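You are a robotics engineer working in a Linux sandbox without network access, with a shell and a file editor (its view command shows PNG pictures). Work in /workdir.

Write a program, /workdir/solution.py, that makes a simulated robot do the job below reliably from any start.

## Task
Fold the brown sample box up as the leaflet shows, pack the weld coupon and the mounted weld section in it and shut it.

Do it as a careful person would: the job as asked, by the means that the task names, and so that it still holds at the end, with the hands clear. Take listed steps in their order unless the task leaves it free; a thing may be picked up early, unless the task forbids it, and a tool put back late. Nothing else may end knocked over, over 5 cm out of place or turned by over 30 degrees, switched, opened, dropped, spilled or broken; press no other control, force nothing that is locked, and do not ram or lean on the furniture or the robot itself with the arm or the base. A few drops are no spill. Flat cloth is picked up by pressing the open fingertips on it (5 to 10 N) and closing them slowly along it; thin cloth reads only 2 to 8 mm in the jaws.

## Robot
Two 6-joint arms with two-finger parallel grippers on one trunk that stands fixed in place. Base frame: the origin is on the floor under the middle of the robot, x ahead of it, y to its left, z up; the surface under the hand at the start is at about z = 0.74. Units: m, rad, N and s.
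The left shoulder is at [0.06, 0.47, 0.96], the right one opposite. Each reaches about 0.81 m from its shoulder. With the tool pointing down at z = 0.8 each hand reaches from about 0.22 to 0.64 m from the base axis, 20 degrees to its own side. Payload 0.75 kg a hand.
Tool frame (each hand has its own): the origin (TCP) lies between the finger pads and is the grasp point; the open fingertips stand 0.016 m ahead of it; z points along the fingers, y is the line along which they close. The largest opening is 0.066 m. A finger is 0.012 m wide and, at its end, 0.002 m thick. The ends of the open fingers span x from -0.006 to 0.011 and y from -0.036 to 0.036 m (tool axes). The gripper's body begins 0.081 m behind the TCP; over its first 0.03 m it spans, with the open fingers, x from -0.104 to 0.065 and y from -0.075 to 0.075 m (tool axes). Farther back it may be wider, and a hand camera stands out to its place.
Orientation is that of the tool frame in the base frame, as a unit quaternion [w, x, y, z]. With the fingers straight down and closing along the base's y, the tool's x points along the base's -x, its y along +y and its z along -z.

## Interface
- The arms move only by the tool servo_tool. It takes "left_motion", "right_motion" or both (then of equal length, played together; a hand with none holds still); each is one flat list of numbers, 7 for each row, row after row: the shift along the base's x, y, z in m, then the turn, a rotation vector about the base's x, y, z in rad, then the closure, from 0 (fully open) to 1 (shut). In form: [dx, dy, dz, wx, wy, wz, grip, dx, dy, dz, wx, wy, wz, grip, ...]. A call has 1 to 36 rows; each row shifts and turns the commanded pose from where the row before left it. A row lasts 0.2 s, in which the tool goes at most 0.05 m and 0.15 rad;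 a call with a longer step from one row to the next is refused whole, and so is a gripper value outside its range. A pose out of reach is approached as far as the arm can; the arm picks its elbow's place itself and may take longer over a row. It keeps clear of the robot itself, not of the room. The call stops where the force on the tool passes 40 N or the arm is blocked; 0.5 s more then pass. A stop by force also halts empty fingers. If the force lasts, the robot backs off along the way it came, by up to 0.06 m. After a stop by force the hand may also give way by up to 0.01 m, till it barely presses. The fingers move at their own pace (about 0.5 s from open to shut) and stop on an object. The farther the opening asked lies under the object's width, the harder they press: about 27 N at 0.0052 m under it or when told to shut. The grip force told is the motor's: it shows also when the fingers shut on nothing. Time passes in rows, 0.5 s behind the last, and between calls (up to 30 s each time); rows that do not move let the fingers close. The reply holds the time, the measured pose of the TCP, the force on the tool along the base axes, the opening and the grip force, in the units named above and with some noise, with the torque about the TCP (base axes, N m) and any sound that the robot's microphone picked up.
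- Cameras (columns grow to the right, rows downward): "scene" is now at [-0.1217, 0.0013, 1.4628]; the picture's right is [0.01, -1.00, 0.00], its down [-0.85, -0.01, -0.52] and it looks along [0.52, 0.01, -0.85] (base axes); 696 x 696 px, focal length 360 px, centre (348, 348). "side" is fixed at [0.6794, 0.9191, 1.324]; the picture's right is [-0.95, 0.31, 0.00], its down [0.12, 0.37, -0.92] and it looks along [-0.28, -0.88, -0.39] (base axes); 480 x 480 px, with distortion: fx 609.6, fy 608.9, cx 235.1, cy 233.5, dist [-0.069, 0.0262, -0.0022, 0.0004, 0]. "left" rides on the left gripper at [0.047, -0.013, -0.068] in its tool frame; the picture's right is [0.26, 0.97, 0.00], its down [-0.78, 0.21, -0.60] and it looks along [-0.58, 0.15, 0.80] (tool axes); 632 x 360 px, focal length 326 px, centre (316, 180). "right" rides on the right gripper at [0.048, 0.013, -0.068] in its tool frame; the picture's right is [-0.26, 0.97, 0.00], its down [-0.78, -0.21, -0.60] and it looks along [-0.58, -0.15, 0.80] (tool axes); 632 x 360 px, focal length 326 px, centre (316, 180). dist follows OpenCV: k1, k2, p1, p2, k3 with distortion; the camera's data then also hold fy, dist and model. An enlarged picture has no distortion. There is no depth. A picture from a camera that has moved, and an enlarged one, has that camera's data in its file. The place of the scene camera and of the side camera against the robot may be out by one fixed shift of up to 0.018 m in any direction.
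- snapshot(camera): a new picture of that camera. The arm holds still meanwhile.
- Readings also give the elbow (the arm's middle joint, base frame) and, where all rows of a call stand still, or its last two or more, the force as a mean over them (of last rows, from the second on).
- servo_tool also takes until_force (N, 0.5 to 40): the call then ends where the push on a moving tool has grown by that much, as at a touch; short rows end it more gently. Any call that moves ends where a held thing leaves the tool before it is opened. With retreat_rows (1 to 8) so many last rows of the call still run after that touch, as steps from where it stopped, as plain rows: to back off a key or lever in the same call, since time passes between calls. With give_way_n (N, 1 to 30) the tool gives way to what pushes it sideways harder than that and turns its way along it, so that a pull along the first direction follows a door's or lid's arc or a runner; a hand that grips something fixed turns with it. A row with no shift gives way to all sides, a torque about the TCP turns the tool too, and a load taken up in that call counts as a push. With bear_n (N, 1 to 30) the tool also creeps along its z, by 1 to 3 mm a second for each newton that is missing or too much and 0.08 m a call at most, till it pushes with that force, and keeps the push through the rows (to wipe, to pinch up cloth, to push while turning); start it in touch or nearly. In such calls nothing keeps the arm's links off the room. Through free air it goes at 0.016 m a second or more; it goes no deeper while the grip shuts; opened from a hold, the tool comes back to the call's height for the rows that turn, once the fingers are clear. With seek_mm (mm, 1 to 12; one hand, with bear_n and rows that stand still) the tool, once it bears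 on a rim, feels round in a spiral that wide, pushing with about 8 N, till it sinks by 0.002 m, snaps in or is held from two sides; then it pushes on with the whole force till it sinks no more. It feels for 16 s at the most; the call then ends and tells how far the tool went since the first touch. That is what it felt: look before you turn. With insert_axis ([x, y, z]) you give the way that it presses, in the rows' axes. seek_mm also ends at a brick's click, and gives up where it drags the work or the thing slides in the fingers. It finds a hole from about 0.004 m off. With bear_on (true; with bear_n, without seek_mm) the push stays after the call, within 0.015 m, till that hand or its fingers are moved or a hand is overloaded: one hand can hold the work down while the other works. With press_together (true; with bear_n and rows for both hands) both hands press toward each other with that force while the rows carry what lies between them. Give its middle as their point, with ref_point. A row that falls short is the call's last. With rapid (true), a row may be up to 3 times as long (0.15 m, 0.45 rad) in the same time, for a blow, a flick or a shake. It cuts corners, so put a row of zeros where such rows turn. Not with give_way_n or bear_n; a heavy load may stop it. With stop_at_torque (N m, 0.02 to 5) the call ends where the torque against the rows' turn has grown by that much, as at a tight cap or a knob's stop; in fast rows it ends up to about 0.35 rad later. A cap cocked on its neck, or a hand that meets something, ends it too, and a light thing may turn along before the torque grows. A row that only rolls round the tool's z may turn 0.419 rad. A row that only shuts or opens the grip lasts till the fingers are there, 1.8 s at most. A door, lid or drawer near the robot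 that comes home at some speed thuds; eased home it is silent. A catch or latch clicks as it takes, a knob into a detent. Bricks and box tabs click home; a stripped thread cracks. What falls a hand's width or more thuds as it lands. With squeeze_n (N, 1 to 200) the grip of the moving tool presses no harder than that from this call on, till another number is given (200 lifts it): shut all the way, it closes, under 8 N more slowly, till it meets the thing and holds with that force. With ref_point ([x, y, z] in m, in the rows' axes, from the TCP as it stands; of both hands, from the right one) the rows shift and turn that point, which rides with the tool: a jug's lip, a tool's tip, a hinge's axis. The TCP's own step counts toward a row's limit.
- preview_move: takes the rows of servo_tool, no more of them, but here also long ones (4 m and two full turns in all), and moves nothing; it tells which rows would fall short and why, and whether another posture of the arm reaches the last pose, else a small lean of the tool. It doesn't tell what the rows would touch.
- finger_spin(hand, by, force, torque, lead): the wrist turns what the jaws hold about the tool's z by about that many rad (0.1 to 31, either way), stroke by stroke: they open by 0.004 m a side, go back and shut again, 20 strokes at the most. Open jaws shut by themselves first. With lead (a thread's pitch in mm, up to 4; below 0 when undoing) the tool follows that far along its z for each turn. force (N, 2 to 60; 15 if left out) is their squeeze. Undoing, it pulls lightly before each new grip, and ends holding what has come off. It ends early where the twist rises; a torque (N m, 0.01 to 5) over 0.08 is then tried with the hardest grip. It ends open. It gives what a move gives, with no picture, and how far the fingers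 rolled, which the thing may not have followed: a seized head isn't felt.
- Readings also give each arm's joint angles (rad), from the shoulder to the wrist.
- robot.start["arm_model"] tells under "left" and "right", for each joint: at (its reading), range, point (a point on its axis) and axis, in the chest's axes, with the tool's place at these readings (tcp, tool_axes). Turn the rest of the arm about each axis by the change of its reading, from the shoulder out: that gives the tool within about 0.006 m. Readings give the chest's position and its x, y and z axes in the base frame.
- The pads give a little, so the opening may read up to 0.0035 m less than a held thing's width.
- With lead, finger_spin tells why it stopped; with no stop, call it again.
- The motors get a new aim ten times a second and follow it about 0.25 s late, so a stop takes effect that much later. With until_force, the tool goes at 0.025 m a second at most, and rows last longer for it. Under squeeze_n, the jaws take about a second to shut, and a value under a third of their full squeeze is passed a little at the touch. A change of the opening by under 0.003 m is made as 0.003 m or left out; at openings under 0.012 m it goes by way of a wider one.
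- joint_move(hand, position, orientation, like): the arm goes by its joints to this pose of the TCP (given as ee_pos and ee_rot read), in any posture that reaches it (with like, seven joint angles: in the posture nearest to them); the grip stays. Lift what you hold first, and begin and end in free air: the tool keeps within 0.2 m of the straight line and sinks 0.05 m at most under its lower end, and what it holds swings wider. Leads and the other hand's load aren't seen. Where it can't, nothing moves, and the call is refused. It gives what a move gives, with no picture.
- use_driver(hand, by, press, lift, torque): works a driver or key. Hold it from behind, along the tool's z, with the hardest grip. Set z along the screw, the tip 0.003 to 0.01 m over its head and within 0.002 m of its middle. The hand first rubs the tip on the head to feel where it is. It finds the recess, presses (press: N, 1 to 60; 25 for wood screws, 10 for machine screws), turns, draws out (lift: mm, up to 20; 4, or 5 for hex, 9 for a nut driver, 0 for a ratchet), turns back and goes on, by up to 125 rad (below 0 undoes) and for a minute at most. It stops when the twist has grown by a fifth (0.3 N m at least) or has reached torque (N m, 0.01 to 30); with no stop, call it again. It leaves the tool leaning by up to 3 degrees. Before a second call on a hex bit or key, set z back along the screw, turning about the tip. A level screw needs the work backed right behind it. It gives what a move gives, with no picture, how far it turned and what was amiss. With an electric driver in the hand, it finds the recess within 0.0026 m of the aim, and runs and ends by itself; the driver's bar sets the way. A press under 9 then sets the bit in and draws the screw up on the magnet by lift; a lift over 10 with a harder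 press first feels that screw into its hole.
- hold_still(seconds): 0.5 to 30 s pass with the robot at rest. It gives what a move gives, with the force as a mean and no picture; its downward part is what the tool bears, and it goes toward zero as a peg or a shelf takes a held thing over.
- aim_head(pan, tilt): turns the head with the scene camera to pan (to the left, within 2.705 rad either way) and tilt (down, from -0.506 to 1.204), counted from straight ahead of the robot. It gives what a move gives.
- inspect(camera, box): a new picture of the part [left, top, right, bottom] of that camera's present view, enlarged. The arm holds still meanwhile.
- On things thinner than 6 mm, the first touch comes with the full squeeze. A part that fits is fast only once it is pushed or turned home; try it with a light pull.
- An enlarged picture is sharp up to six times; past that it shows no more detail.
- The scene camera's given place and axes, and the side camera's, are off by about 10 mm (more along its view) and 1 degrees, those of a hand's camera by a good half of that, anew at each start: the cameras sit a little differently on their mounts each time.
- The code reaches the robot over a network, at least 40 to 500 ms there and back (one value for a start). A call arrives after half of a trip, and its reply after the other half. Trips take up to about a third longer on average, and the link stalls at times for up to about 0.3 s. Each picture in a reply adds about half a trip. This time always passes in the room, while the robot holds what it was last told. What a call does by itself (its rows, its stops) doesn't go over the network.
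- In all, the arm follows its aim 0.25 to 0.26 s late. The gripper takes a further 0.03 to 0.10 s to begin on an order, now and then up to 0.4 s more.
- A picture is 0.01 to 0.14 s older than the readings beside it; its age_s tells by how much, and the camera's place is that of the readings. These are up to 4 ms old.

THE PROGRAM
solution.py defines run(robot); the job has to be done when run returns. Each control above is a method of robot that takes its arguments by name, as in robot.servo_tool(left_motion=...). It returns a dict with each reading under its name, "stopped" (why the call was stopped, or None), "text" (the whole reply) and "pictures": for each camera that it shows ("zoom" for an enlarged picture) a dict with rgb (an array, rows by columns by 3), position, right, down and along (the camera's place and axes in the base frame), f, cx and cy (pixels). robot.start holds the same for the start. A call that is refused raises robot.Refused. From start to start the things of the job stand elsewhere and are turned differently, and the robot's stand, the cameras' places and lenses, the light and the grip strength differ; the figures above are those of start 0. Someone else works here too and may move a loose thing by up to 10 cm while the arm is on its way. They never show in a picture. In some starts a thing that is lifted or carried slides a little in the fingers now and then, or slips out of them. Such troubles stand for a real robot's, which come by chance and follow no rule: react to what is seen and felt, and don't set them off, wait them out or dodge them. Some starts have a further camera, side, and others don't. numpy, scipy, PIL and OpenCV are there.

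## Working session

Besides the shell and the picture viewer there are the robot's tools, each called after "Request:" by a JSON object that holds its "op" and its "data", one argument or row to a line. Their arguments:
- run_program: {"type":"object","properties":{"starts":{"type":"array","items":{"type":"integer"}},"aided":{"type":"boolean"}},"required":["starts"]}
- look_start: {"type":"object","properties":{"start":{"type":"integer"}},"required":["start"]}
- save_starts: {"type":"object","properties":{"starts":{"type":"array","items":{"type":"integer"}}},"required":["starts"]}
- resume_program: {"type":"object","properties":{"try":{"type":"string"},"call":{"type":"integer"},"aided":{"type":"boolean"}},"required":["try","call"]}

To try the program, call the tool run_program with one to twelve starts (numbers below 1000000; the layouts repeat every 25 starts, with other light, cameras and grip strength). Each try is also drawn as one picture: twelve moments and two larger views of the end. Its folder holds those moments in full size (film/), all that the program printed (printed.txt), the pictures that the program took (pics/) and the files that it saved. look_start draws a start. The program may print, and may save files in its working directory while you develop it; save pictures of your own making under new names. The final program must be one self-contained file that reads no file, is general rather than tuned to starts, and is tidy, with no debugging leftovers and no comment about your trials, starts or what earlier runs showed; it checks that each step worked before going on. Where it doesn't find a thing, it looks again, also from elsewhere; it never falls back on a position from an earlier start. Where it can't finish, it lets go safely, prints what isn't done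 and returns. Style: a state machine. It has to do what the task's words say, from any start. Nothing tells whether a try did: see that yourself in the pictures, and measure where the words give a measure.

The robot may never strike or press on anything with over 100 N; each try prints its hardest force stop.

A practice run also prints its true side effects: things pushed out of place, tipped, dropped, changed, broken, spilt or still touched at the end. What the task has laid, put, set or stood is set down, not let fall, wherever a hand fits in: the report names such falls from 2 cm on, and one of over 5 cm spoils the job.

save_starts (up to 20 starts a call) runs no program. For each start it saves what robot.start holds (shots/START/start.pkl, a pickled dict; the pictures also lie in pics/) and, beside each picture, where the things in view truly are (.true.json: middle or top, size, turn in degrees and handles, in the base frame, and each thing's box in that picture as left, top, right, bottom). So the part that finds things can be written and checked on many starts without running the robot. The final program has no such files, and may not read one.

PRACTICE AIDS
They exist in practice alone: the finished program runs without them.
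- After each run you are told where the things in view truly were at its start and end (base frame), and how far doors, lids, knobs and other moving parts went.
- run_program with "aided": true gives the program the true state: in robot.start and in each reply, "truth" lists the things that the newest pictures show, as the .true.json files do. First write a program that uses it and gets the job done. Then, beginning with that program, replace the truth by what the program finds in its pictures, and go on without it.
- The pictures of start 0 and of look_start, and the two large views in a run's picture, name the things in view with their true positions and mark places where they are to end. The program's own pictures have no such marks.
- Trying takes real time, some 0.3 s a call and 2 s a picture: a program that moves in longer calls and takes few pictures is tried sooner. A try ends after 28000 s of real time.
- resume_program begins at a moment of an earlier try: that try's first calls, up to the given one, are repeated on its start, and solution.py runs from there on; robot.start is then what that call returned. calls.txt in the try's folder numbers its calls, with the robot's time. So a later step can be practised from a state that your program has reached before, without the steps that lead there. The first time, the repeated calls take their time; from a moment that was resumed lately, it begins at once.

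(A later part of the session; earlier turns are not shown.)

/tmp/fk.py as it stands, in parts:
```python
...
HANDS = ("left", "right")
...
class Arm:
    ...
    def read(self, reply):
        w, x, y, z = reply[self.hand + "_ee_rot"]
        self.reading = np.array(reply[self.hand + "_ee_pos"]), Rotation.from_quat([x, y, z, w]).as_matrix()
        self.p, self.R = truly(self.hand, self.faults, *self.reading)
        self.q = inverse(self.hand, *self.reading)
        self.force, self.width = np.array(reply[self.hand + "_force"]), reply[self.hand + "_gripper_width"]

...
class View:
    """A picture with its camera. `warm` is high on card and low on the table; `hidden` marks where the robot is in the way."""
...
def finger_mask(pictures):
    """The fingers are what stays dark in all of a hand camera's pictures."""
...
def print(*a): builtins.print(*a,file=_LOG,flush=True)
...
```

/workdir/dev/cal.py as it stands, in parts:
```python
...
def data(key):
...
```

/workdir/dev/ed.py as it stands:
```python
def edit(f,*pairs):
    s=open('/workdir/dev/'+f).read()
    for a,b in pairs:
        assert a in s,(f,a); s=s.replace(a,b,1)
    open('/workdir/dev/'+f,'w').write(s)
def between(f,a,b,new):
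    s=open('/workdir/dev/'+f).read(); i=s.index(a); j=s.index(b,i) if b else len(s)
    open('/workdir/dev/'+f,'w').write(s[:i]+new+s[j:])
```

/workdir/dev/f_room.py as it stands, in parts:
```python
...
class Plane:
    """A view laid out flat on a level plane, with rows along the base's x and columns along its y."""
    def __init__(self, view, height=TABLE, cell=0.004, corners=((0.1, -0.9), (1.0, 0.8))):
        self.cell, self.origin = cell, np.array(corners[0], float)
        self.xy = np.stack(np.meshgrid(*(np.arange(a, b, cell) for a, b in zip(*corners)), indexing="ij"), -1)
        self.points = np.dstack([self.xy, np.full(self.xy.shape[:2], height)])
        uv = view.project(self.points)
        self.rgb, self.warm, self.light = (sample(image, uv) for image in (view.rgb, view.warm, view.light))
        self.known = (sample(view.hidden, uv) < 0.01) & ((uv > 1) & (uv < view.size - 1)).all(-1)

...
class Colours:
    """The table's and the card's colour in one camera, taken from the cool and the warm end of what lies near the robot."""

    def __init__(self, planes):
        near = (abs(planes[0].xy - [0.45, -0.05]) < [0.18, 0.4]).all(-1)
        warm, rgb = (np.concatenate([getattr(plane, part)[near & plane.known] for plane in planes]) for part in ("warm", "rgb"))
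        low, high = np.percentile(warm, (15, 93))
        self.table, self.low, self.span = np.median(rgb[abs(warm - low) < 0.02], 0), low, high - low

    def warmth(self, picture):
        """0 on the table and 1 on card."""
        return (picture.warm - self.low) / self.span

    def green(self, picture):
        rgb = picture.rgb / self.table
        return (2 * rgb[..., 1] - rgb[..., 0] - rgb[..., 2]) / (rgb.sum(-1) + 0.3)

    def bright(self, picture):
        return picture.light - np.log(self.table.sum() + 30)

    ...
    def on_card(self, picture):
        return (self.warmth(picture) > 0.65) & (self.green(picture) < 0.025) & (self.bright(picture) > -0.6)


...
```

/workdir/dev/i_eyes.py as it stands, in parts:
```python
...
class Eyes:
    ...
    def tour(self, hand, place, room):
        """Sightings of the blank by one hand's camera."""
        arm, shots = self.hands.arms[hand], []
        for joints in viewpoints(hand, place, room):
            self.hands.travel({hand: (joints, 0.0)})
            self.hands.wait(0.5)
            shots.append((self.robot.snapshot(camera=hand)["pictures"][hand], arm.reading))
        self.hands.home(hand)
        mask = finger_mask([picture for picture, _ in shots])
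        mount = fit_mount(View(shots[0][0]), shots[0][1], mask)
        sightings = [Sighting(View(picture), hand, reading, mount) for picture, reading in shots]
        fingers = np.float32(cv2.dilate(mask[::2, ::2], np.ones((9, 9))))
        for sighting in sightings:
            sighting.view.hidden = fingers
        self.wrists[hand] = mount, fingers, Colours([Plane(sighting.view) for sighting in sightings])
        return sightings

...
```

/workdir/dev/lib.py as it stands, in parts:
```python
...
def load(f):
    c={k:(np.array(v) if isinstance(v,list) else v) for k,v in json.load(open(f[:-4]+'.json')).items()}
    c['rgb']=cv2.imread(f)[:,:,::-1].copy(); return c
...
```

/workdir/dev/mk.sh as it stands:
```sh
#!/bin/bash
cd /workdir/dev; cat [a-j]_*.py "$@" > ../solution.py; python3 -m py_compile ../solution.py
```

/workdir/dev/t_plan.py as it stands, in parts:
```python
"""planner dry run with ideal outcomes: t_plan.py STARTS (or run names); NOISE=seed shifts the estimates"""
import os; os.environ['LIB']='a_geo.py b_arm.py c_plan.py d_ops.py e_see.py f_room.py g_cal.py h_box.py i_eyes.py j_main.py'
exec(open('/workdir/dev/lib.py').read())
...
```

View /tmp/a.png

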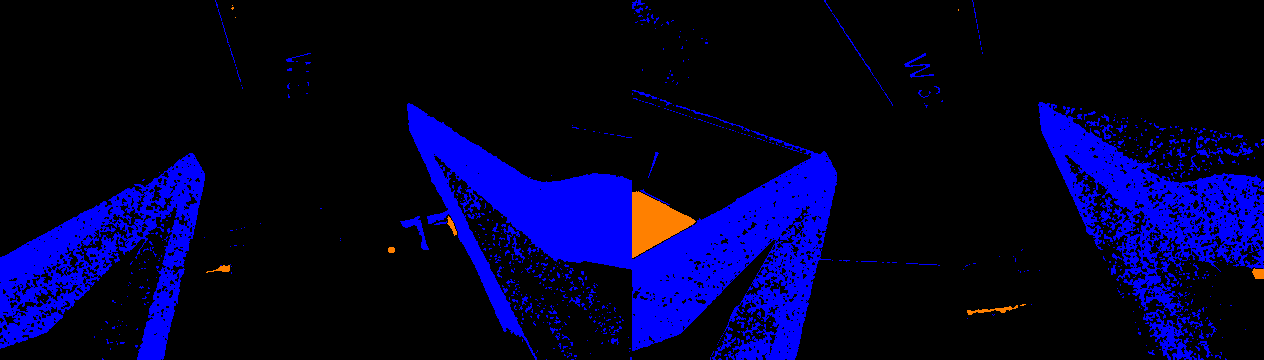

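```bash
cd /workdir/dev; sed -n 1,74p f_room.py | grep -n "class Plane" -A22; cat > /tmp/t.py <<'EOF'
exec(open('/workdir/dev/data.py').read())
import sys
for d in sorted(glob.glob('/workdir/runs/06[56]_*')+glob.glob('/workdir/runs/062_*')):
  for hand in HANDS:
    fs=[f for f in sorted(glob.glob(d+f'/pics/0[0-7][0-9]_{hand}.png')) if '000_' not in f][:8]
    pics=[load(f) for f in fs]; mask=finger_mask(pics); fingers=np.float32(cv2.dilate(mask[::2, ::2], np.ones((9, 9))))
    views=[View(p) for p in pics]
    for v in views: v.hidden=fingers
    planes=[Plane(v) for v in views]; c=Colours(planes)
    near = (abs(planes[0].xy - [0.45, -0.05]) < [0.18, 0.4]).all(-1)
    warm=np.concatenate([p.warm[near&p.known] for p in planes])
    print(d[-3:],hand[0],len(fs),c.table.round(),np.percentile(warm,(1,2,4,7,10,15,25,50,93)).round(3))
EOF
python3 /tmp/t.py
```

```text
37:class Plane:
38-    """A view laid out flat on a level plane, with rows along the base's x and columns along its y."""
39-
40-    def __init__(self, view, height=TABLE, cell=0.004, corners=((0.1, -0.9), (1.0, 0.8))):
41-        self.cell, self.origin = cell, np.array(corners[0], float)
42-        self.xy = np.stack(np.meshgrid(*(np.arange(a, b, cell) for a, b in zip(*corners)), indexing="ij"), -1)
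43-        self.points = np.dstack([self.xy, np.full(self.xy.shape[:2], height)])
44-        uv = view.project(self.points)
45-        self.rgb, self.warm, self.light = (sample(image, uv) for image in (view.rgb, view.warm, view.light))
46-        self.known = (sample(view.hidden, uv) < 0.01) & ((uv > 1) & (uv < view.size - 1)).all(-1)
47-
48-    def stencil(self, polygons, yaw, radius):
49-        mask = np.zeros((2 * radius + 1,) * 2, np.uint8)
50-        for corners in polygons:
51-            cells = np.array(corners)[:, :2] @ turn(2, yaw)[:2, :2].T / self.cell + radius
52-            cv2.fillPoly(mask, [np.int32(cells[:, ::-1] * 8)], 1, cv2.LINE_8, 3)
53-        return mask.astype(np.float32)
54-
55-    def search(self, layers, yaws, allowed=lambda yaw: 1):
56-        """The place where each layer's polygons best cover that layer's map, and the score there."""
57-        radius = int(max(np.linalg.norm(np.array(c)[:, :2], axis=1).max() for _, polygons in layers for c in polygons) / self.cell) + 1
58-        best = (-np.inf, None)
59-        for yaw in yaws:
109 l 8 [ 98. 108. 111.] [-0.043 -0.042 -0.041 -0.039 -0.038 -0.037 -0.028  0.141  0.152]
109 r 8 [89. 95. 97.] [-0.032 -0.031 -0.028 -0.026 -0.025 -0.021  0.066  0.153  0.164]
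126 l 8 [106. 121. 131.] [-0.073 -0.071 -0.069 -0.068 -0.066 -0.065 -0.061  0.112  0.128]
126 r 8 [ 96. 108. 115.] [-0.064 -0.062 -0.06  -0.058 -0.056 -0.054 -0.036  0.124  0.135]
127 l 8 [107. 117. 120.] [-0.041 -0.04  -0.038 -0.036 -0.035 -0.033 -0.028  0.144  0.158]
127 r 8 [115. 125. 128.] [-0.041 -0.04  -0.038 -0.037 -0.035 -0.033 -0.03   0.141  0.156]
128 l 8 [80. 89. 91.] [-0.046 -0.045 -0.044 -0.042 -0.041 -0.039 -0.036  0.139  0.15 ]
128 r 8 [112. 122. 122.] [-0.033 -0.031 -0.03  -0.029 -0.027 -0.026 -0.023  0.149  0.165]
129 l 8 [ 93. 107. 113.] [-0.066 -0.064 -0.062 -0.06  -0.058 -0.056 -0.049  0.125  0.137]
129 r 8 [ 92. 102. 105.] [-0.051 -0.049 -0.048 -0.046 -0.045 -0.043 -0.038  0.135  0.148]
130 l 8 [100. 108. 106.] [-0.024 -0.023 -0.021 -0.02  -0.018 -0.017 -0.013  0.158  0.169]
130 r 8 [100. 108. 110.] [-0.039 -0.037 -0.035 -0.033 -0.031 -0.028 -0.019  0.145  0.159]
131 l 8 [109. 116. 119.] [-0.032 -0.03  -0.029 -0.027 -0.026 -0.024 -0.016  0.155  0.163]
131 r 8 [ 99. 100. 100.] [-0.01  -0.009 -0.007 -0.006 -0.004 -0.003  0.004  0.177  0.186]
132 l 8 [191. 210. 224.] [-0.058 -0.057 -0.055 -0.054 -0.053 -0.052 -0.049  0.035  0.093]
132 r 8 [117. 127. 137.] [-0.056 -0.054 -0.052 -0.051 -0.049 -0.047 -0.043  0.132  0.145]
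133 l 8 [108. 120. 128.] [-0.061 -0.059 -0.058 -0.056 -0.054 -0.052 -0.048  0.121  0.135]
133 r 8 [117. 127. 132.] [-0.043 -0.042 -0.04  -0.039 -0.038 -0.036 -0.033  0.137  0.151]
135 l 8 [103. 115. 121.] [-0.054 -0.052 -0.051 -0.05  -0.049 -0.047 -0.044  0.134  0.144]
135 r 8 [ 93. 104. 109.] [-0.053 -0.052 -0.05  -0.049 -0.048 -0.046 -0.041  0.134  0.146]
136 l 8 [ 85.  96. 105.] [-0.074 -0.073 -0.071 -0.069 -0.067 -0.065 -0.06   0.114  0.126]
136 r 8 [ 98.  99. 101.] [-0.018 -0.017 -0.016 -0.014 -0.013 -0.012 -0.009  0.168  0.178]
140 l 8 [ 90. 100. 106.] [-0.057 -0.056 -0.055 -0.053 -0.052 -0.051 -0.047  0.13   0.143]
140 r 8 [103. 116. 126.] [-0.068 -0.067 -0.066 -0.064 -0.063 -0.062 -0.059  0.118  0.127]
137 l 8 [ 95.  99. 102.] [-0.033 -0.032 -0.03  -0.028 -0.027 -0.025 -0.02   0.154  0.164]
137 r 8 [104. 110. 114.] [-0.034 -0.033 -0.031 -0.03  -0.029 -0.027 -0.023  0.153  0.17 ]
138 l 8 [100. 112. 121.] [-0.068 -0.066 -0.063 -0.061 -0.059 -0.057 -0.053  0.118  0.132]
138 r 8 [110. 136. 157.] [-0.121 -0.118 -0.116 -0.114 -0.112 -0.109 -0.102  0.062  0.076]
141 l 8 [114. 130. 139.] [-0.067 -0.065 -0.064 -0.062 -0.061 -0.059 -0.055  0.113  0.126]
141 r 8 [142. 156. 166.] [-0.063 -0.06  -0.058 -0.055 -0.053 -0.05  -0.043  0.117  0.13 ]
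143 l 8 [108. 123. 135.] [-0.075 -0.074 -0.072 -0.071 -0.07  -0.068 -0.064  0.107  0.122]
143 r 8 [128. 142. 154.] [-0.071 -0.068 -0.066 -0.064 -0.062 -0.059 -0.052  0.11   0.12 ]
150 l 8 [ 93. 109. 116.] [-0.073 -0.071 -0.069 -0.068 -0.066 -0.064 -0.057  0.115  0.124]
150 r 7 [ 94. 108. 115.] [-0.065 -0.064 -0.062 -0.061 -0.06  -0.057  0.025  0.123  0.132]
151 l 8 [ 90. 103. 111.] [-0.072 -0.071 -0.069 -0.067 -0.066 -0.064 -0.059  0.116  0.127]
151 r 8 [ 97. 110. 120.] [-0.074 -0.073 -0.071 -0.069 -0.067 -0.065 -0.055  0.115  0.126]
152 l 8 [ 94. 104. 109.] [-0.052 -0.051 -0.049 -0.047 -0.046 -0.044 -0.041  0.137  0.148]
152 r 8 [100. 110. 116.] [-0.052 -0.05  -0.048 -0.047 -0.046 -0.045 -0.042  0.133  0.145]
155 l 8 [108. 120. 128.] [-0.059 -0.058 -0.056 -0.055 -0.054 -0.053 -0.05   0.123  0.134]
155 r 8 [105. 110. 112.] [-0.029 -0.027 -0.025 -0.024 -0.022 -0.02  -0.015  0.156  0.167]
159 l 8 [95. 96. 99.] [-0.02  -0.019 -0.018 -0.016 -0.015 -0.014 -0.009  0.163  0.175]
159 r 8 [176. 174. 162.] [-0.048 -0.046 -0.044 -0.042 -0.04   0.017  0.05   0.135  0.146]
160 l 8 [104.  97.  96.] [0.016 0.017 0.019 0.021 0.022 0.025 0.031 0.206 0.215]
160 r 8 [ 88.  96. 102.] [-0.054 -0.052 -0.05  -0.048 -0.047 -0.045 -0.041  0.137  0.147]
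164 l 8 [120. 125. 125.] [-0.018 -0.017 -0.016 -0.015 -0.014 -0.013 -0.011  0.159  0.174]
164 r 8 [109. 109. 104.] [0.007 0.008 0.01  0.011 0.012 0.014 0.017 0.135 0.199]
165 l 8 [100. 108. 114.] [-0.047 -0.046 -0.044 -0.043 -0.042 -0.041 -0.038  0.138  0.152]
165 r 8 [ 96. 103. 108.] [-0.043 -0.042 -0.04  -0.038 -0.037 -0.036 -0.032  0.143  0.161]
167 l 8 [103. 117. 126.] [-0.067 -0.066 -0.065 -0.063 -0.062 -0.061 -0.057  0.092  0.128]
167 r 8 [111. 122. 129.] [-0.053 -0.052 -0.05  -0.048 -0.046 -0.043  0.044  0.131  0.14 ]
169 l 8 [104. 109. 109.] [-0.021 -0.02  -0.018 -0.017 -0.016 -0.014 -0.012  0.16   0.179]
169 r 8 [101. 104. 103.] [-0.014 -0.013 -0.011 -0.009 -0.008 -0.006 -0.002  0.17   0.185]
170 l 8 [116. 125. 128.] [-0.038 -0.037 -0.035 -0.034 -0.033 -0.032 -0.028  0.143  0.159]
170 r 8 [127. 137. 144.] [-0.051 -0.049 -0.047 -0.045 -0.043 -0.04  -0.037  0.13   0.141]
172 l 8 [ 86.  99. 107.] [-0.07  -0.069 -0.068 -0.067 -0.066 -0.065 -0.063  0.075  0.126]
172 r 8 [118. 132. 142.] [-0.064 -0.062 -0.061 -0.059 -0.058 -0.057 -0.054  0.079  0.139]
```

```bash
cd /workdir/dev; python3 - <<'EOF'
from ed import *
edit('f_room.py',('''    def __init__(self, planes):
        near''','''    def __init__(self, planes, table_percentile=15):
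        near'''),('np.percentile(warm, (15, 93))','np.percentile(warm, (table_percentile, 93))'))
edit('i_eyes.py',('Colours([Plane(sighting.view) for sighting in sightings])','Colours([Plane(sighting.view) for sighting in sightings], 4)'))
EOF
cat > /tmp/t.py <<'EOF'
exec(open('/workdir/dev/data.py').read())
P='/workdir/runs/066_start159/pics/'
pics=[load(P+f'{n:03d}_right.png') for n in (49,53,57,61,65,70,74,78)]
fingers=np.float32(cv2.dilate(finger_mask(pics)[::2, ::2], np.ones((9, 9)))); views=[View(p) for p in pics]
for v in views: v.hidden=fingers
c=Colours([Plane(v) for v in views],4); print(vars(c))
ims=[]
for n in (117,811):
    v=View(load(P+f'{n}_right.png'))
    table = (abs(c.warmth(v)) < 0.24) & (abs(c.green(v)) < 0.035) & (c.bright(v) < 0.36)
    im=np.zeros(table.shape+(3,),np.uint8); im[table]=(255,0,0); im[c.on_card(v)]=(0,128,255); im[fingers>0.5]=90; ims.append(cv2.resize(im,(632,360),interpolation=0))
cv2.imwrite('/tmp/a.png',np.hstack(ims))
EOF
python3 /tmp/t.py; ./mk.sh; python3 /tmp/unused.py; python3 -c "import runpy,os; os.chdir('/tmp'); runpy.run_path('/workdir/solution.py')"; grep -n "open(\|pickle\|truth\|import os\|import sys" ../solution.py
```

```text
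{'table': array([ 94.531, 103.062, 108.305], dtype=float32), 'low': np.float64(-0.04440508872270584), 'span': np.float64(0.1902581709623337)}
  arg unused lines_up 765 {'eyes', 'plan'}
  arg unused moved 769 {'place', 'plan'}
  arg unused standing 1058 {'room', 'place'}
  arg unused perform 1119 {'holder'}
  arg unused perform 1333 {'holder'}
  arg unused perform 1533 {'holder'}
  arg unused moved 1584 {'plan'}
2617 lines; longest [(140, 2611), (140, 831), (139, 1439), (139, 1078), (138, 1420), (137, 2131), (137, 1456), (137, 1270), (136, 1436), (136, 120), (135, 2491), (135, 2112)]
0 41
[(1269, "    # The leading fingertip's y and z and the opening, in mm; the push inward and downward, in N."), (2383, "# The leaflet's folds. Those of a stage may come in any order: the crease, the least angle that will do, the job and its arguments.")]
```

View /tmp/a.png

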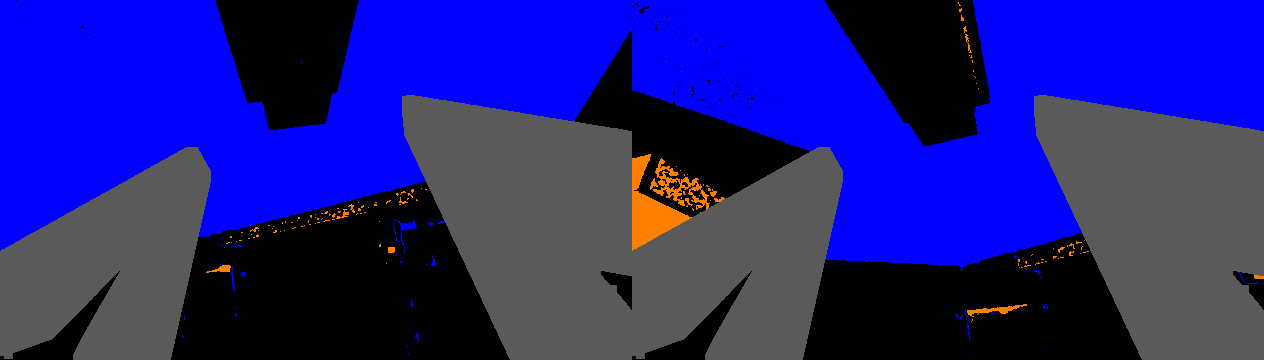

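```bash
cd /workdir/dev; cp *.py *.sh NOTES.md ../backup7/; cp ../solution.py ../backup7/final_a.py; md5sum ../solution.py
```

```text
eb0b5d296b9e1478bb0bbd7f37a04bd6  ../solution.py
```

Request:
{"op": "run_program", "data": {
  "starts": [200,203,206,209,211,214,215,217,220,221,223,224]
}}

```text
start 200: the program ran to its end; ended at 1487 s after 684 calls; force stops 1, the hardest at 40 N; side effects: none; picture: runs/067_start200/film.png
truly, at the start (base frame, m): brown sample box middle [0.432, -0.221, 0.741], turned 137.0 degrees; weld coupon middle [0.432, 0.088, 0.749], turned -180.0 degrees; brown sample box inside top [0.43, -0.223, 0.743], turned 137.0 degrees; mounted weld section middle [0.384, 0.005, 0.749], turned 178.0 degrees; sample box leaflet middle [0.556, -0.446, 0.873], turned -137.0 degrees; brown sample box back wall middle [0.359, -0.299, 0.741], turned to -0.0 degrees (shut 90.0, open 0.0); brown sample box left back ear middle [0.444, -0.377, 0.741], turned to 0.0 degrees (shut 90.0, open 0.0); brown sample box right front ear middle [0.421, -0.064, 0.741], turned to -0.0 degrees (shut 90.0, open 0.0); brown sample box left lid wing middle [0.365, -0.446, 0.741], turned to 0.0 degrees (shut 90.0, open 0.0); brown sample box lid middle [0.29, -0.372, 0.741], turned to 0.0 degrees (shut 90.0, open 0.0); brown sample box left side middle [0.516, -0.301, 0.741], turned to 0.0 degrees (shut 90.0, open 0.0); brown sample box right side middle [0.347, -0.142, 0.741], turned to 0.0 degrees (shut 90.0, open 0.0); brown sample box right back ear middle [0.275, -0.219, 0.741], turned to 0.0 degrees (shut 90.0, open 0.0); brown sample box right lid wing middle [0.211, -0.302, 0.741], turned to 0.0 degrees (shut 90.0, open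 0.0); brown sample box lid flap middle [0.225, -0.442, 0.741], turned to 0.0 degrees (shut 90.0, open 0.0); brown sample box wall top middle [0.523, -0.124, 0.741], turned to -0.0 degrees (shut 90.0, open 0.0)
truly, at the end (base frame, m): brown sample box middle [0.402, 0.01, 0.742], turned 8.0 degrees; weld coupon middle [0.441, 0.213, 0.749], turned -163.0 degrees; brown sample box inside top [0.402, 0.012, 0.743], turned 8.0 degrees; mounted weld section middle [0.545, 0.271, 0.749], turned 179.0 degrees; brown sample box lid flap middle [0.36, 0.293, 0.814], turned to 0.7 degrees (shut 90.0, open 0.0); brown sample box left lid wing middle [0.268, 0.194, 0.775], turned to 0.2 degrees (shut 90.0, open 0.0); sample box leaflet middle [0.557, -0.447, 0.873], turned -137.0 degrees; brown sample box lid middle [0.373, 0.207, 0.774], turned to 25.4 degrees (shut 90.0, open 0.0); brown sample box right lid wing middle [0.476, 0.225, 0.775], turned to 1.4 degrees (shut 90.0, open 0.0); brown sample box left back ear middle [0.284, 0.095, 0.766], turned to -27.6 degrees (shut 90.0, open 0.0); brown sample box back wall middle [0.386, 0.115, 0.742], turned to -0.9 degrees (shut 90.0, open 0.0); brown sample box left front ear middle [0.352, -0.077, 0.766], turned to 89.6 degrees (shut 90.0, open 0.0); brown sample box right back ear middle [0.481, 0.128, 0.766], turned to -7.4 degrees (shut 90.0, open 0.0); brown sample box wall top middle [0.414, -0.068, 0.79], turned to 80.6 degrees (shut 90.0, open 0.0)
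truly, parts that move: brown sample box back wall turns from 90 (shut) to 0 (open) degrees: -0 at the start, -2.6 to 4.1 on the way, -0.9 at the end; brown sample box left back ear turns from 90 (shut) to 0 (open) degrees: 0 at the start, -56.9 to 0.1 on the way, -27.6 at the end; brown sample box right front ear turns from 90 (shut) to 0 (open) degrees: -0 at the start, -64.4 to 155.3 on the way, 89.9 at the end; brown sample box left lid wing turns from 90 (shut) to 0 (open) degrees: 0 at the start, 0 to 0.3 on the way, 0.2 at the end; brown sample box lid turns from 90 (shut) to 0 (open) degrees: 0 at the start, 0 to 56.8 on the way, 25.4 at the end; brown sample box left side turns from 90 (shut) to 0 (open) degrees: 0 at the start, 0 to 154.2 on the way, 89.1 at the end; brown sample box right side turns from 90 (shut) to 0 (open) degrees: 0 at the start, 0 to 156.5 on the way, 88.6 at the end; brown sample box right back ear turns from 90 (shut) to 0 (open) degrees: 0 at the start, -64.3 to 3.4 on the way, -7.4 at the end
move the box: stopped in row 17 (left hand): the force on the tool passed its limit at 40 N (the readings are from after the stop); the commanded pose is now the measured one
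right back ear: stopped in row 18 (left hand): the arm was blocked; the commanded pose is now the measured one
right back ear: stopped in row 13 (left hand): the arm was blocked; the commanded pose is now the measured one
right back ear: stopped in row 13 (left hand): the arm was blocked; the commanded pose is now the measured one
right back ear: stopped in row 13 (left hand): the arm was blocked; the commanded pose is now the measured one
right back ear: stopped in row 13 (left hand): the arm was blocked; the commanded pose is now the measured one
right back ear: stopped in row 12 (left hand): the arm was blocked; the commanded pose is now the measured one
right back ear: stopped in row 12 (left hand): the arm was blocked; the commanded pose is now the measured one
right back ear: stopped in row 13 (left hand): the arm was blocked; the commanded pose is now the measured one
cannot go on: 'right back ear' has been tried 8 times
not done: fold the right back ear, fold the left back ear, fold the back wall, fold the right wing, fold the left wing, fold the flap, pack the mounted weld section, pack the weld coupon, shut the box

start 203: the program ran to its end; ended at 1776 s after 749 calls; force stops 0; side effects: none; picture: runs/067_start203/film.png
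truly, at the start (base frame, m): brown sample box middle [0.443, -0.053, 0.741], turned 155.0 degrees; weld coupon middle [0.413, 0.255, 0.749], turned -85.0 degrees; brown sample box inside top [0.442, -0.054, 0.743], turned 155.0 degrees; mounted weld section middle [0.446, 0.36, 0.749], turned 32.0 degrees; brown sample box right side middle [0.339, -0.003, 0.741], turned to 0.0 degrees (shut 90.0, open 0.0); brown sample box right back ear middle [0.294, -0.098, 0.741], turned to 0.0 degrees (shut 90.0, open 0.0); brown sample box back wall middle [0.398, -0.148, 0.741], turned to -0.0 degrees (shut 90.0, open 0.0); brown sample box right front ear middle [0.385, 0.094, 0.741], turned to -0.0 degrees (shut 90.0, open 0.0); brown sample box front wall middle [0.489, 0.043, 0.741], turned to -0.0 degrees (shut 90.0, open 0.0); brown sample box right lid wing middle [0.258, -0.196, 0.741], turned to 0.0 degrees (shut 90.0, open 0.0); brown sample box lid middle [0.354, -0.239, 0.741], turned to 0.0 degrees (shut 90.0, open 0.0); brown sample box wall top middle [0.5, 0.068, 0.741], turned to -0.0 degrees (shut 90.0, open 0.0); brown sample box left side middle [0.548, -0.102, 0.741], turned to 0.0 degrees (shut 90.0, open 0.0); brown sample box left back ear middle [0.502, -0.197, 0.741], turned to 0.0 degrees (shut 90.0, open 0.0); brown sample box inner wall middle [0.512, 0.092, 0.741], turned to 0.0 degrees (shut 90.0, open 0.0); brown sample box left front ear middle [0.594, -0.005, 0.741], turned to -0.0 degrees (shut 90.0, open 0.0)
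truly, at the end (base frame, m): brown sample box middle [0.389, -0.067, 0.741], turned -11.0 degrees; weld coupon middle [0.363, -0.047, 0.752], turned -71.0 degrees; brown sample box inside top [0.39, -0.065, 0.743], turned -11.0 degrees; mounted weld section middle [0.431, -0.094, 0.752], turned -69.0 degrees; brown sample box wall top middle [0.374, -0.144, 0.789], turned to 93.2 degrees (shut 90.0, open 0.0); brown sample box left front ear middle [0.313, -0.132, 0.766], turned to 89.6 degrees (shut 90.0, open 0.0); brown sample box front wall middle [0.374, -0.147, 0.766], turned to 89.4 degrees (shut 90.0, open 0.0); brown sample box inner wall middle [0.375, -0.14, 0.766], turned to 85.9 degrees (shut 90.0, open 0.0); brown sample box lid flap middle [0.376, -0.136, 0.765], turned to 85.4 degrees (shut 90.0, open 0.0); brown sample box right front ear middle [0.436, -0.156, 0.766], turned to 89.6 degrees (shut 90.0, open 0.0)
truly, parts that move: brown sample box right side turns from 90 (shut) to 0 (open) degrees: 0 at the start, 0 to 157 on the way, 89.6 at the end; brown sample box right back ear turns from 90 (shut) to 0 (open) degrees: 0 at the start, -66.1 to 148.2 on the way, 89.4 at the end; brown sample box back wall turns from 90 (shut) to 0 (open) degrees: -0 at the start, -2.5 to 90.5 on the way, 87.5 at the end; brown sample box right front ear turns from 90 (shut) to 0 (open) degrees: -0 at the start, -66.2 to 155.4 on the way, 89.6 at the end; brown sample box front wall turns from 90 (shut) to 0 (open) degrees: -0 at the start, -0 to 90.8 on the way, 89.4 at the end; brown sample box right lid wing turns from 90 (shut) to 0 (open) degrees: 0 at the start, 0 to 163.1 on the way, 95.6 at the end; brown sample box lid turns from 90 (shut) to 0 (open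) degrees: 0 at the start, 0 to 94.3 on the way, 94.3 at the end; brown sample box wall top turns from 90 (shut) to 0 (open) degrees: -0 at the start, -0.1 to 98.7 on the way, 93.2 at the end
done: the box is folded, packed and shut

start 206: the program ran to its end; ended at 1696 s after 699 calls; force stops 0; side effects: none; picture: runs/067_start206/film.png
truly, at the start (base frame, m): brown sample box middle [0.427, -0.057, 0.741], turned -154.0 degrees; weld coupon middle [0.644, 0.204, 0.749], turned -98.0 degrees; brown sample box inside top [0.428, -0.059, 0.743], turned -154.0 degrees; mounted weld section middle [0.487, 0.238, 0.749], turned 114.0 degrees; brown sample box right side middle [0.323, -0.108, 0.741], turned to 0.0 degrees (shut 90.0, open 0.0); brown sample box right front ear middle [0.276, -0.011, 0.741], turned to -0.0 degrees (shut 90.0, open 0.0); brown sample box front wall middle [0.381, 0.038, 0.741], turned to -0.0 degrees (shut 90.0, open 0.0); brown sample box right back ear middle [0.369, -0.202, 0.741], turned to 0.0 degrees (shut 90.0, open 0.0); brown sample box wall top middle [0.369, 0.063, 0.741], turned to -0.0 degrees (shut 90.0, open 0.0); brown sample box back wall middle [0.473, -0.152, 0.741], turned to -0.0 degrees (shut 90.0, open 0.0); brown sample box inner wall middle [0.357, 0.087, 0.741], turned to 0.0 degrees (shut 90.0, open 0.0); brown sample box left side middle [0.531, -0.007, 0.741], turned to 0.0 degrees (shut 90.0, open 0.0); brown sample box left front ear middle [0.484, 0.09, 0.741], turned to -0.0 degrees (shut 90.0, open 0.0); brown sample box right lid wing middle [0.423, -0.292, 0.741], turned to 0.0 degrees (shut 90.0, open 0.0); window case middle [0.345, 0.898, 0.766], turned -6.0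 degrees; brown sample box left back ear middle [0.577, -0.101, 0.741], turned to 0.0 degrees (shut 90.0, open 0.0)
truly, at the end (base frame, m): brown sample box middle [0.472, 0.029, 0.741], turned 159.0 degrees; weld coupon middle [0.491, -0.016, 0.752], turned -21.0 degrees; brown sample box inside top [0.472, 0.027, 0.743], turned 159.0 degrees; mounted weld section middle [0.423, 0.015, 0.752], turned 180.0 degrees; brown sample box right front ear middle [0.441, 0.124, 0.766], turned to 89.6 degrees (shut 90.0, open 0.0)
truly, parts that move: brown sample box right side turns from 90 (shut) to 0 (open) degrees: 0 at the start, 0 to 155.8 on the way, 89.6 at the end; brown sample box right front ear turns from 90 (shut) to 0 (open) degrees: -0 at the start, -61.5 to 154.3 on the way, 89.6 at the end; brown sample box front wall turns from 90 (shut) to 0 (open) degrees: -0 at the start, -0 to 90.8 on the way, 89.4 at the end; brown sample box right back ear turns from 90 (shut) to 0 (open) degrees: 0 at the start, -61.5 to 142.9 on the way, 89.4 at the end; brown sample box wall top turns from 90 (shut) to 0 (open) degrees: -0 at the start, -0.1 to 98.5 on the way, 94.1 at the end; brown sample box back wall turns from 90 (shut) to 0 (open) degrees: -0 at the start, -2.6 to 90.5 on the way, 87.5 at the end; brown sample box inner wall turns from 90 (shut) to 0 (open) degrees: 0 at the start, 0 to 109 on the way, 85.1 at the end; brown sample box left side turns from 90 (shut) to 0 (open) degrees: 0 at the start, 0 to 148.4 on the way, 89.6 at the end
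done: the box is folded, packed and shut

start 209: the program ran to its end; ended at 1642 s after 814 calls; force stops 0; side effects: none; picture: runs/067_start209/film.png
truly, at the start (base frame, m): brown sample box middle [0.362, -0.177, 0.741], turned 164.0 degrees; weld coupon middle [0.517, 0.048, 0.749], turned 12.0 degrees; brown sample box inside top [0.361, -0.179, 0.743], turned 164.0 degrees; mounted weld section middle [0.67, 0.137, 0.749], turned 95.0 degrees; brown sample box right side middle [0.25, -0.146, 0.741], turned to 0.0 degrees (shut 90.0, open 0.0); brown sample box front wall middle [0.39, -0.075, 0.741], turned to -0.0 degrees (shut 90.0, open 0.0); brown sample box back wall middle [0.333, -0.279, 0.741], turned to -0.0 degrees (shut 90.0, open 0.0); brown sample box right front ear middle [0.28, -0.042, 0.741], turned to -0.0 degrees (shut 90.0, open 0.0); brown sample box right back ear middle [0.222, -0.247, 0.741], turned to 0.0 degrees (shut 90.0, open 0.0); brown sample box wall top middle [0.398, -0.049, 0.741], turned to -0.0 degrees (shut 90.0, open 0.0); brown sample box left side middle [0.473, -0.209, 0.741], turned to 0.0 degrees (shut 90.0, open 0.0); brown sample box inner wall middle [0.405, -0.023, 0.741], turned to 0.0 degrees (shut 90.0, open 0.0); brown sample box left front ear middle [0.502, -0.105, 0.741], turned to -0.0 degrees (shut 90.0, open 0.0); brown sample box left back ear middle [0.444, -0.31, 0.741], turned to 0.0 degrees (shut 90.0, open 0.0); brown sample box lid middle [0.306, -0.376, 0.741], turned to 0.0 degrees (shut 90.0, open 0.0); brown sample box right lid wing middle [0.203, -0.35, 0.741], turned to 0.0 degrees (shut 90.0, open 0.0)
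truly, at the end (base frame, m): brown sample box middle [0.46, 0.025, 0.741], turned 165.0 degrees; weld coupon middle [0.426, 0.002, 0.752], turned 164.0 degrees; brown sample box inside top [0.459, 0.023, 0.743], turned 165.0 degrees; mounted weld section middle [0.499, -0.018, 0.752], turned 109.0 degrees; sample box leaflet middle [0.636, -0.428, 0.873], turned -141.0 degrees; brown sample box right front ear middle [0.42, 0.117, 0.766], turned to 89.6 degrees (shut 90.0, open 0.0)
truly, parts that move: brown sample box right side turns from 90 (shut) to 0 (open) degrees: 0 at the start, 0 to 152.5 on the way, 89.7 at the end; brown sample box front wall turns from 90 (shut) to 0 (open) degrees: -0 at the start, -0.1 to 90.6 on the way, 89.4 at the end; brown sample box back wall turns from 90 (shut) to 0 (open) degrees: -0 at the start, -2.6 to 90.5 on the way, 87.6 at the end; brown sample box right front ear turns from 90 (shut) to 0 (open) degrees: -0 at the start, -50.8 to 153.5 on the way, 89.6 at the end; brown sample box right back ear turns from 90 (shut) to 0 (open) degrees: 0 at the start, -50.7 to 144.3 on the way, 89.4 at the end; brown sample box wall top turns from 90 (shut) to 0 (open) degrees: -0 at the start, -0.1 to 98.4 on the way, 94.4 at the end; brown sample box left side turns from 90 (shut) to 0 (open) degrees: 0 at the start, 0 to 150.1 on the way, 89.8 at the end; brown sample box inner wall turns from 90 (shut) to 0 (open) degrees: 0 at the start, 0 to 109.1 on the way, 84.7 at the end
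weld coupon: the right hand has been held up on its way
done: the box is folded, packed and shut

start 211: the program ran to its end; ended at 1371 s after 686 calls; force stops 0; side effects: none; picture: runs/067_start211/film.png
truly, at the start (base frame, m): brown sample box middle [0.435, 0.037, 0.741], turned 165.0 degrees; weld coupon middle [0.573, 0.251, 0.749], turned -176.0 degrees; brown sample box inside top [0.434, 0.035, 0.743], turned 165.0 degrees; mounted weld section middle [0.345, 0.286, 0.749], turned -17.0 degrees; brown sample box inner wall middle [0.476, 0.191, 0.741], turned to 0.0 degrees (shut 90.0, open 0.0); brown sample box right front ear middle [0.351, 0.17, 0.741], turned to -0.0 degrees (shut 90.0, open 0.0); brown sample box wall top middle [0.469, 0.165, 0.741], turned to -0.0 degrees (shut 90.0, open 0.0); brown sample box right back ear middle [0.296, -0.035, 0.741], turned to 0.0 degrees (shut 90.0, open 0.0); brown sample box right lid wing middle [0.279, -0.139, 0.741], turned to 0.0 degrees (shut 90.0, open 0.0); brown sample box front wall middle [0.462, 0.139, 0.741], turned to -0.0 degrees (shut 90.0, open 0.0); brown sample box back wall middle [0.408, -0.065, 0.741], turned to -0.0 degrees (shut 90.0, open 0.0); brown sample box right side middle [0.323, 0.066, 0.741], turned to 0.0 degrees (shut 90.0, open 0.0); brown sample box lid middle [0.382, -0.163, 0.741], turned to 0.0 degrees (shut 90.0, open 0.0); brown sample box left front ear middle [0.574, 0.111, 0.741], turned to -0.0 degrees (shut 90.0, open 0.0); brown sample box lid flap middle [0.357, -0.255, 0.741], turned to 0.0 degrees (shut 90.0, open 0.0); brown sample box left back ear middle [0.519, -0.095, 0.741], turned to 0.0 degrees (shut 90.0,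 open 0.0)
truly, at the end (base frame, m): brown sample box middle [0.422, 0.21, 0.741], turned -160.0 degrees; weld coupon middle [0.628, 0.446, 0.749], turned -178.0 degrees; brown sample box inside top [0.423, 0.208, 0.743], turned -160.0 degrees; mounted weld section middle [0.538, 0.476, 0.749], turned -16.0 degrees; brown sample box wall top middle [0.384, 0.316, 0.781], turned to 56.1 degrees (shut 90.0, open 0.0); brown sample box inner wall middle [0.392, 0.293, 0.789], turned to 63.6 degrees (shut 90.0, open 0.0); brown sample box right front ear middle [0.337, 0.263, 0.765], turned to 88.7 degrees (shut 90.0, open 0.0); brown sample box front wall middle [0.389, 0.302, 0.76], turned to 48.5 degrees (shut 90.0, open 0.0); brown sample box left front ear middle [0.454, 0.306, 0.766], turned to 87.6 degrees (shut 90.0, open 0.0); brown sample box right side middle [0.336, 0.179, 0.766], turned to 90.2 degrees (shut 90.0, open 0.0); brown sample box left side middle [0.509, 0.241, 0.766], turned to 88.8 degrees (shut 90.0, open 0.0); brown sample box right back ear middle [0.389, 0.113, 0.765], turned to 86.8 degrees (shut 90.0, open 0.0); brown sample box left back ear middle [0.51, 0.157, 0.766], turned to 87.0 degrees (shut 90.0, open 0.0)
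truly, parts that move: brown sample box inner wall turns from 90 (shut) to 0 (open) degrees: 0 at the start, 0 to 109.5 on the way, 63.6 at the end; brown sample box right front ear turns from 90 (shut) to 0 (open) degrees: -0 at the start, -69.7 to 152.8 on the way, 88.7 at the end; brown sample box wall top turns from 90 (shut) to 0 (open) degrees: -0 at the start, -0 to 98.8 on the way, 56.1 at the end; brown sample box right back ear turns from 90 (shut) to 0 (open) degrees: 0 at the start, -69.7 to 150.8 on the way, 86.8 at the end; brown sample box right lid wing turns from 90 (shut) to 0 (open) degrees: 0 at the start, 0 to 2.3 on the way, 1.4 at the end; brown sample box front wall turns from 90 (shut) to 0 (open) degrees: -0 at the start, -0 to 90.6 on the way, 48.5 at the end; brown sample box back wall turns from 90 (shut) to 0 (open) degrees: -0 at the start, -2.5 to 51.8 on the way, 19.7 at the end; brown sample box right side turns from 90 (shut) to 0 (open) degrees: 0 at the start, 0 to 158.3 on the way, 90.2 at the end
look: the box is not to be made out
look: the box is not to be made out
look: the box is not to be made out
look: the box is not to be made out
look: the box is not to be made out
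look: the box is not to be made out
look: the box is not to be made out
look: the box is not to be made out
look: the box is not to be made out
look: the box is not to be made out
look: the box is not to be made out
look: the box is not to be made out
look: the box is not to be made out
cannot go on: 'recover' has been tried 12 times
not done: fold the right wing, pack the mounted weld section, pack the weld coupon, shut the box

start 214: the program ran to its end; ended at 1564 s after 774 calls; force stops 0; side effects: none; picture: runs/067_start214/film.png
truly, at the start (base frame, m): brown sample box middle [0.369, -0.098, 0.741], turned 136.0 degrees; weld coupon middle [0.559, 0.104, 0.749], turned -24.0 degrees; brown sample box inside top [0.367, -0.099, 0.743], turned 136.0 degrees; mounted weld section middle [0.618, 0.178, 0.749], turned 107.0 degrees; brown sample box left back ear middle [0.378, -0.254, 0.741], turned to 0.0 degrees (shut 90.0, open 0.0); brown sample box back wall middle [0.295, -0.174, 0.741], turned to -0.0 degrees (shut 90.0, open 0.0); brown sample box left side middle [0.451, -0.179, 0.741], turned to 0.0 degrees (shut 90.0, open 0.0); brown sample box left lid wing middle [0.298, -0.322, 0.741], turned to 0.0 degrees (shut 90.0, open 0.0); brown sample box lid middle [0.225, -0.246, 0.741], turned to 0.0 degrees (shut 90.0, open 0.0); brown sample box left front ear middle [0.526, -0.102, 0.741], turned to -0.0 degrees (shut 90.0, open 0.0); brown sample box right back ear middle [0.212, -0.093, 0.741], turned to 0.0 degrees (shut 90.0, open 0.0); brown sample box front wall middle [0.442, -0.022, 0.741], turned to -0.0 degrees (shut 90.0, open 0.0); brown sample box right side middle [0.286, -0.017, 0.741], turned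 to 0.0 degrees (shut 90.0, open 0.0); brown sample box wall top middle [0.461, -0.003, 0.741], turned to -0.0 degrees (shut 90.0, open 0.0); brown sample box right lid wing middle [0.147, -0.174, 0.741], turned to 0.0 degrees (shut 90.0, open 0.0); brown sample box inner wall middle [0.48, 0.016, 0.741], turned to 0.0 degrees (shut 90.0, open 0.0)
truly, at the end (base frame, m): brown sample box middle [0.419, -0.028, 0.741], turned 16.0 degrees; weld coupon middle [0.448, -0.005, 0.752], turned -44.0 degrees; brown sample box inside top [0.418, -0.026, 0.743], turned 16.0 degrees; mounted weld section middle [0.384, -0.056, 0.752], turned 34.0 degrees; brown sample box left front ear middle [0.381, -0.121, 0.765], turned to 89.6 degrees (shut 90.0, open 0.0); brown sample box wall top middle [0.441, -0.103, 0.789], turned to 94.9 degrees (shut 90.0, open 0.0); brown sample box front wall middle [0.442, -0.106, 0.766], turned to 89.4 degrees (shut 90.0, open 0.0)
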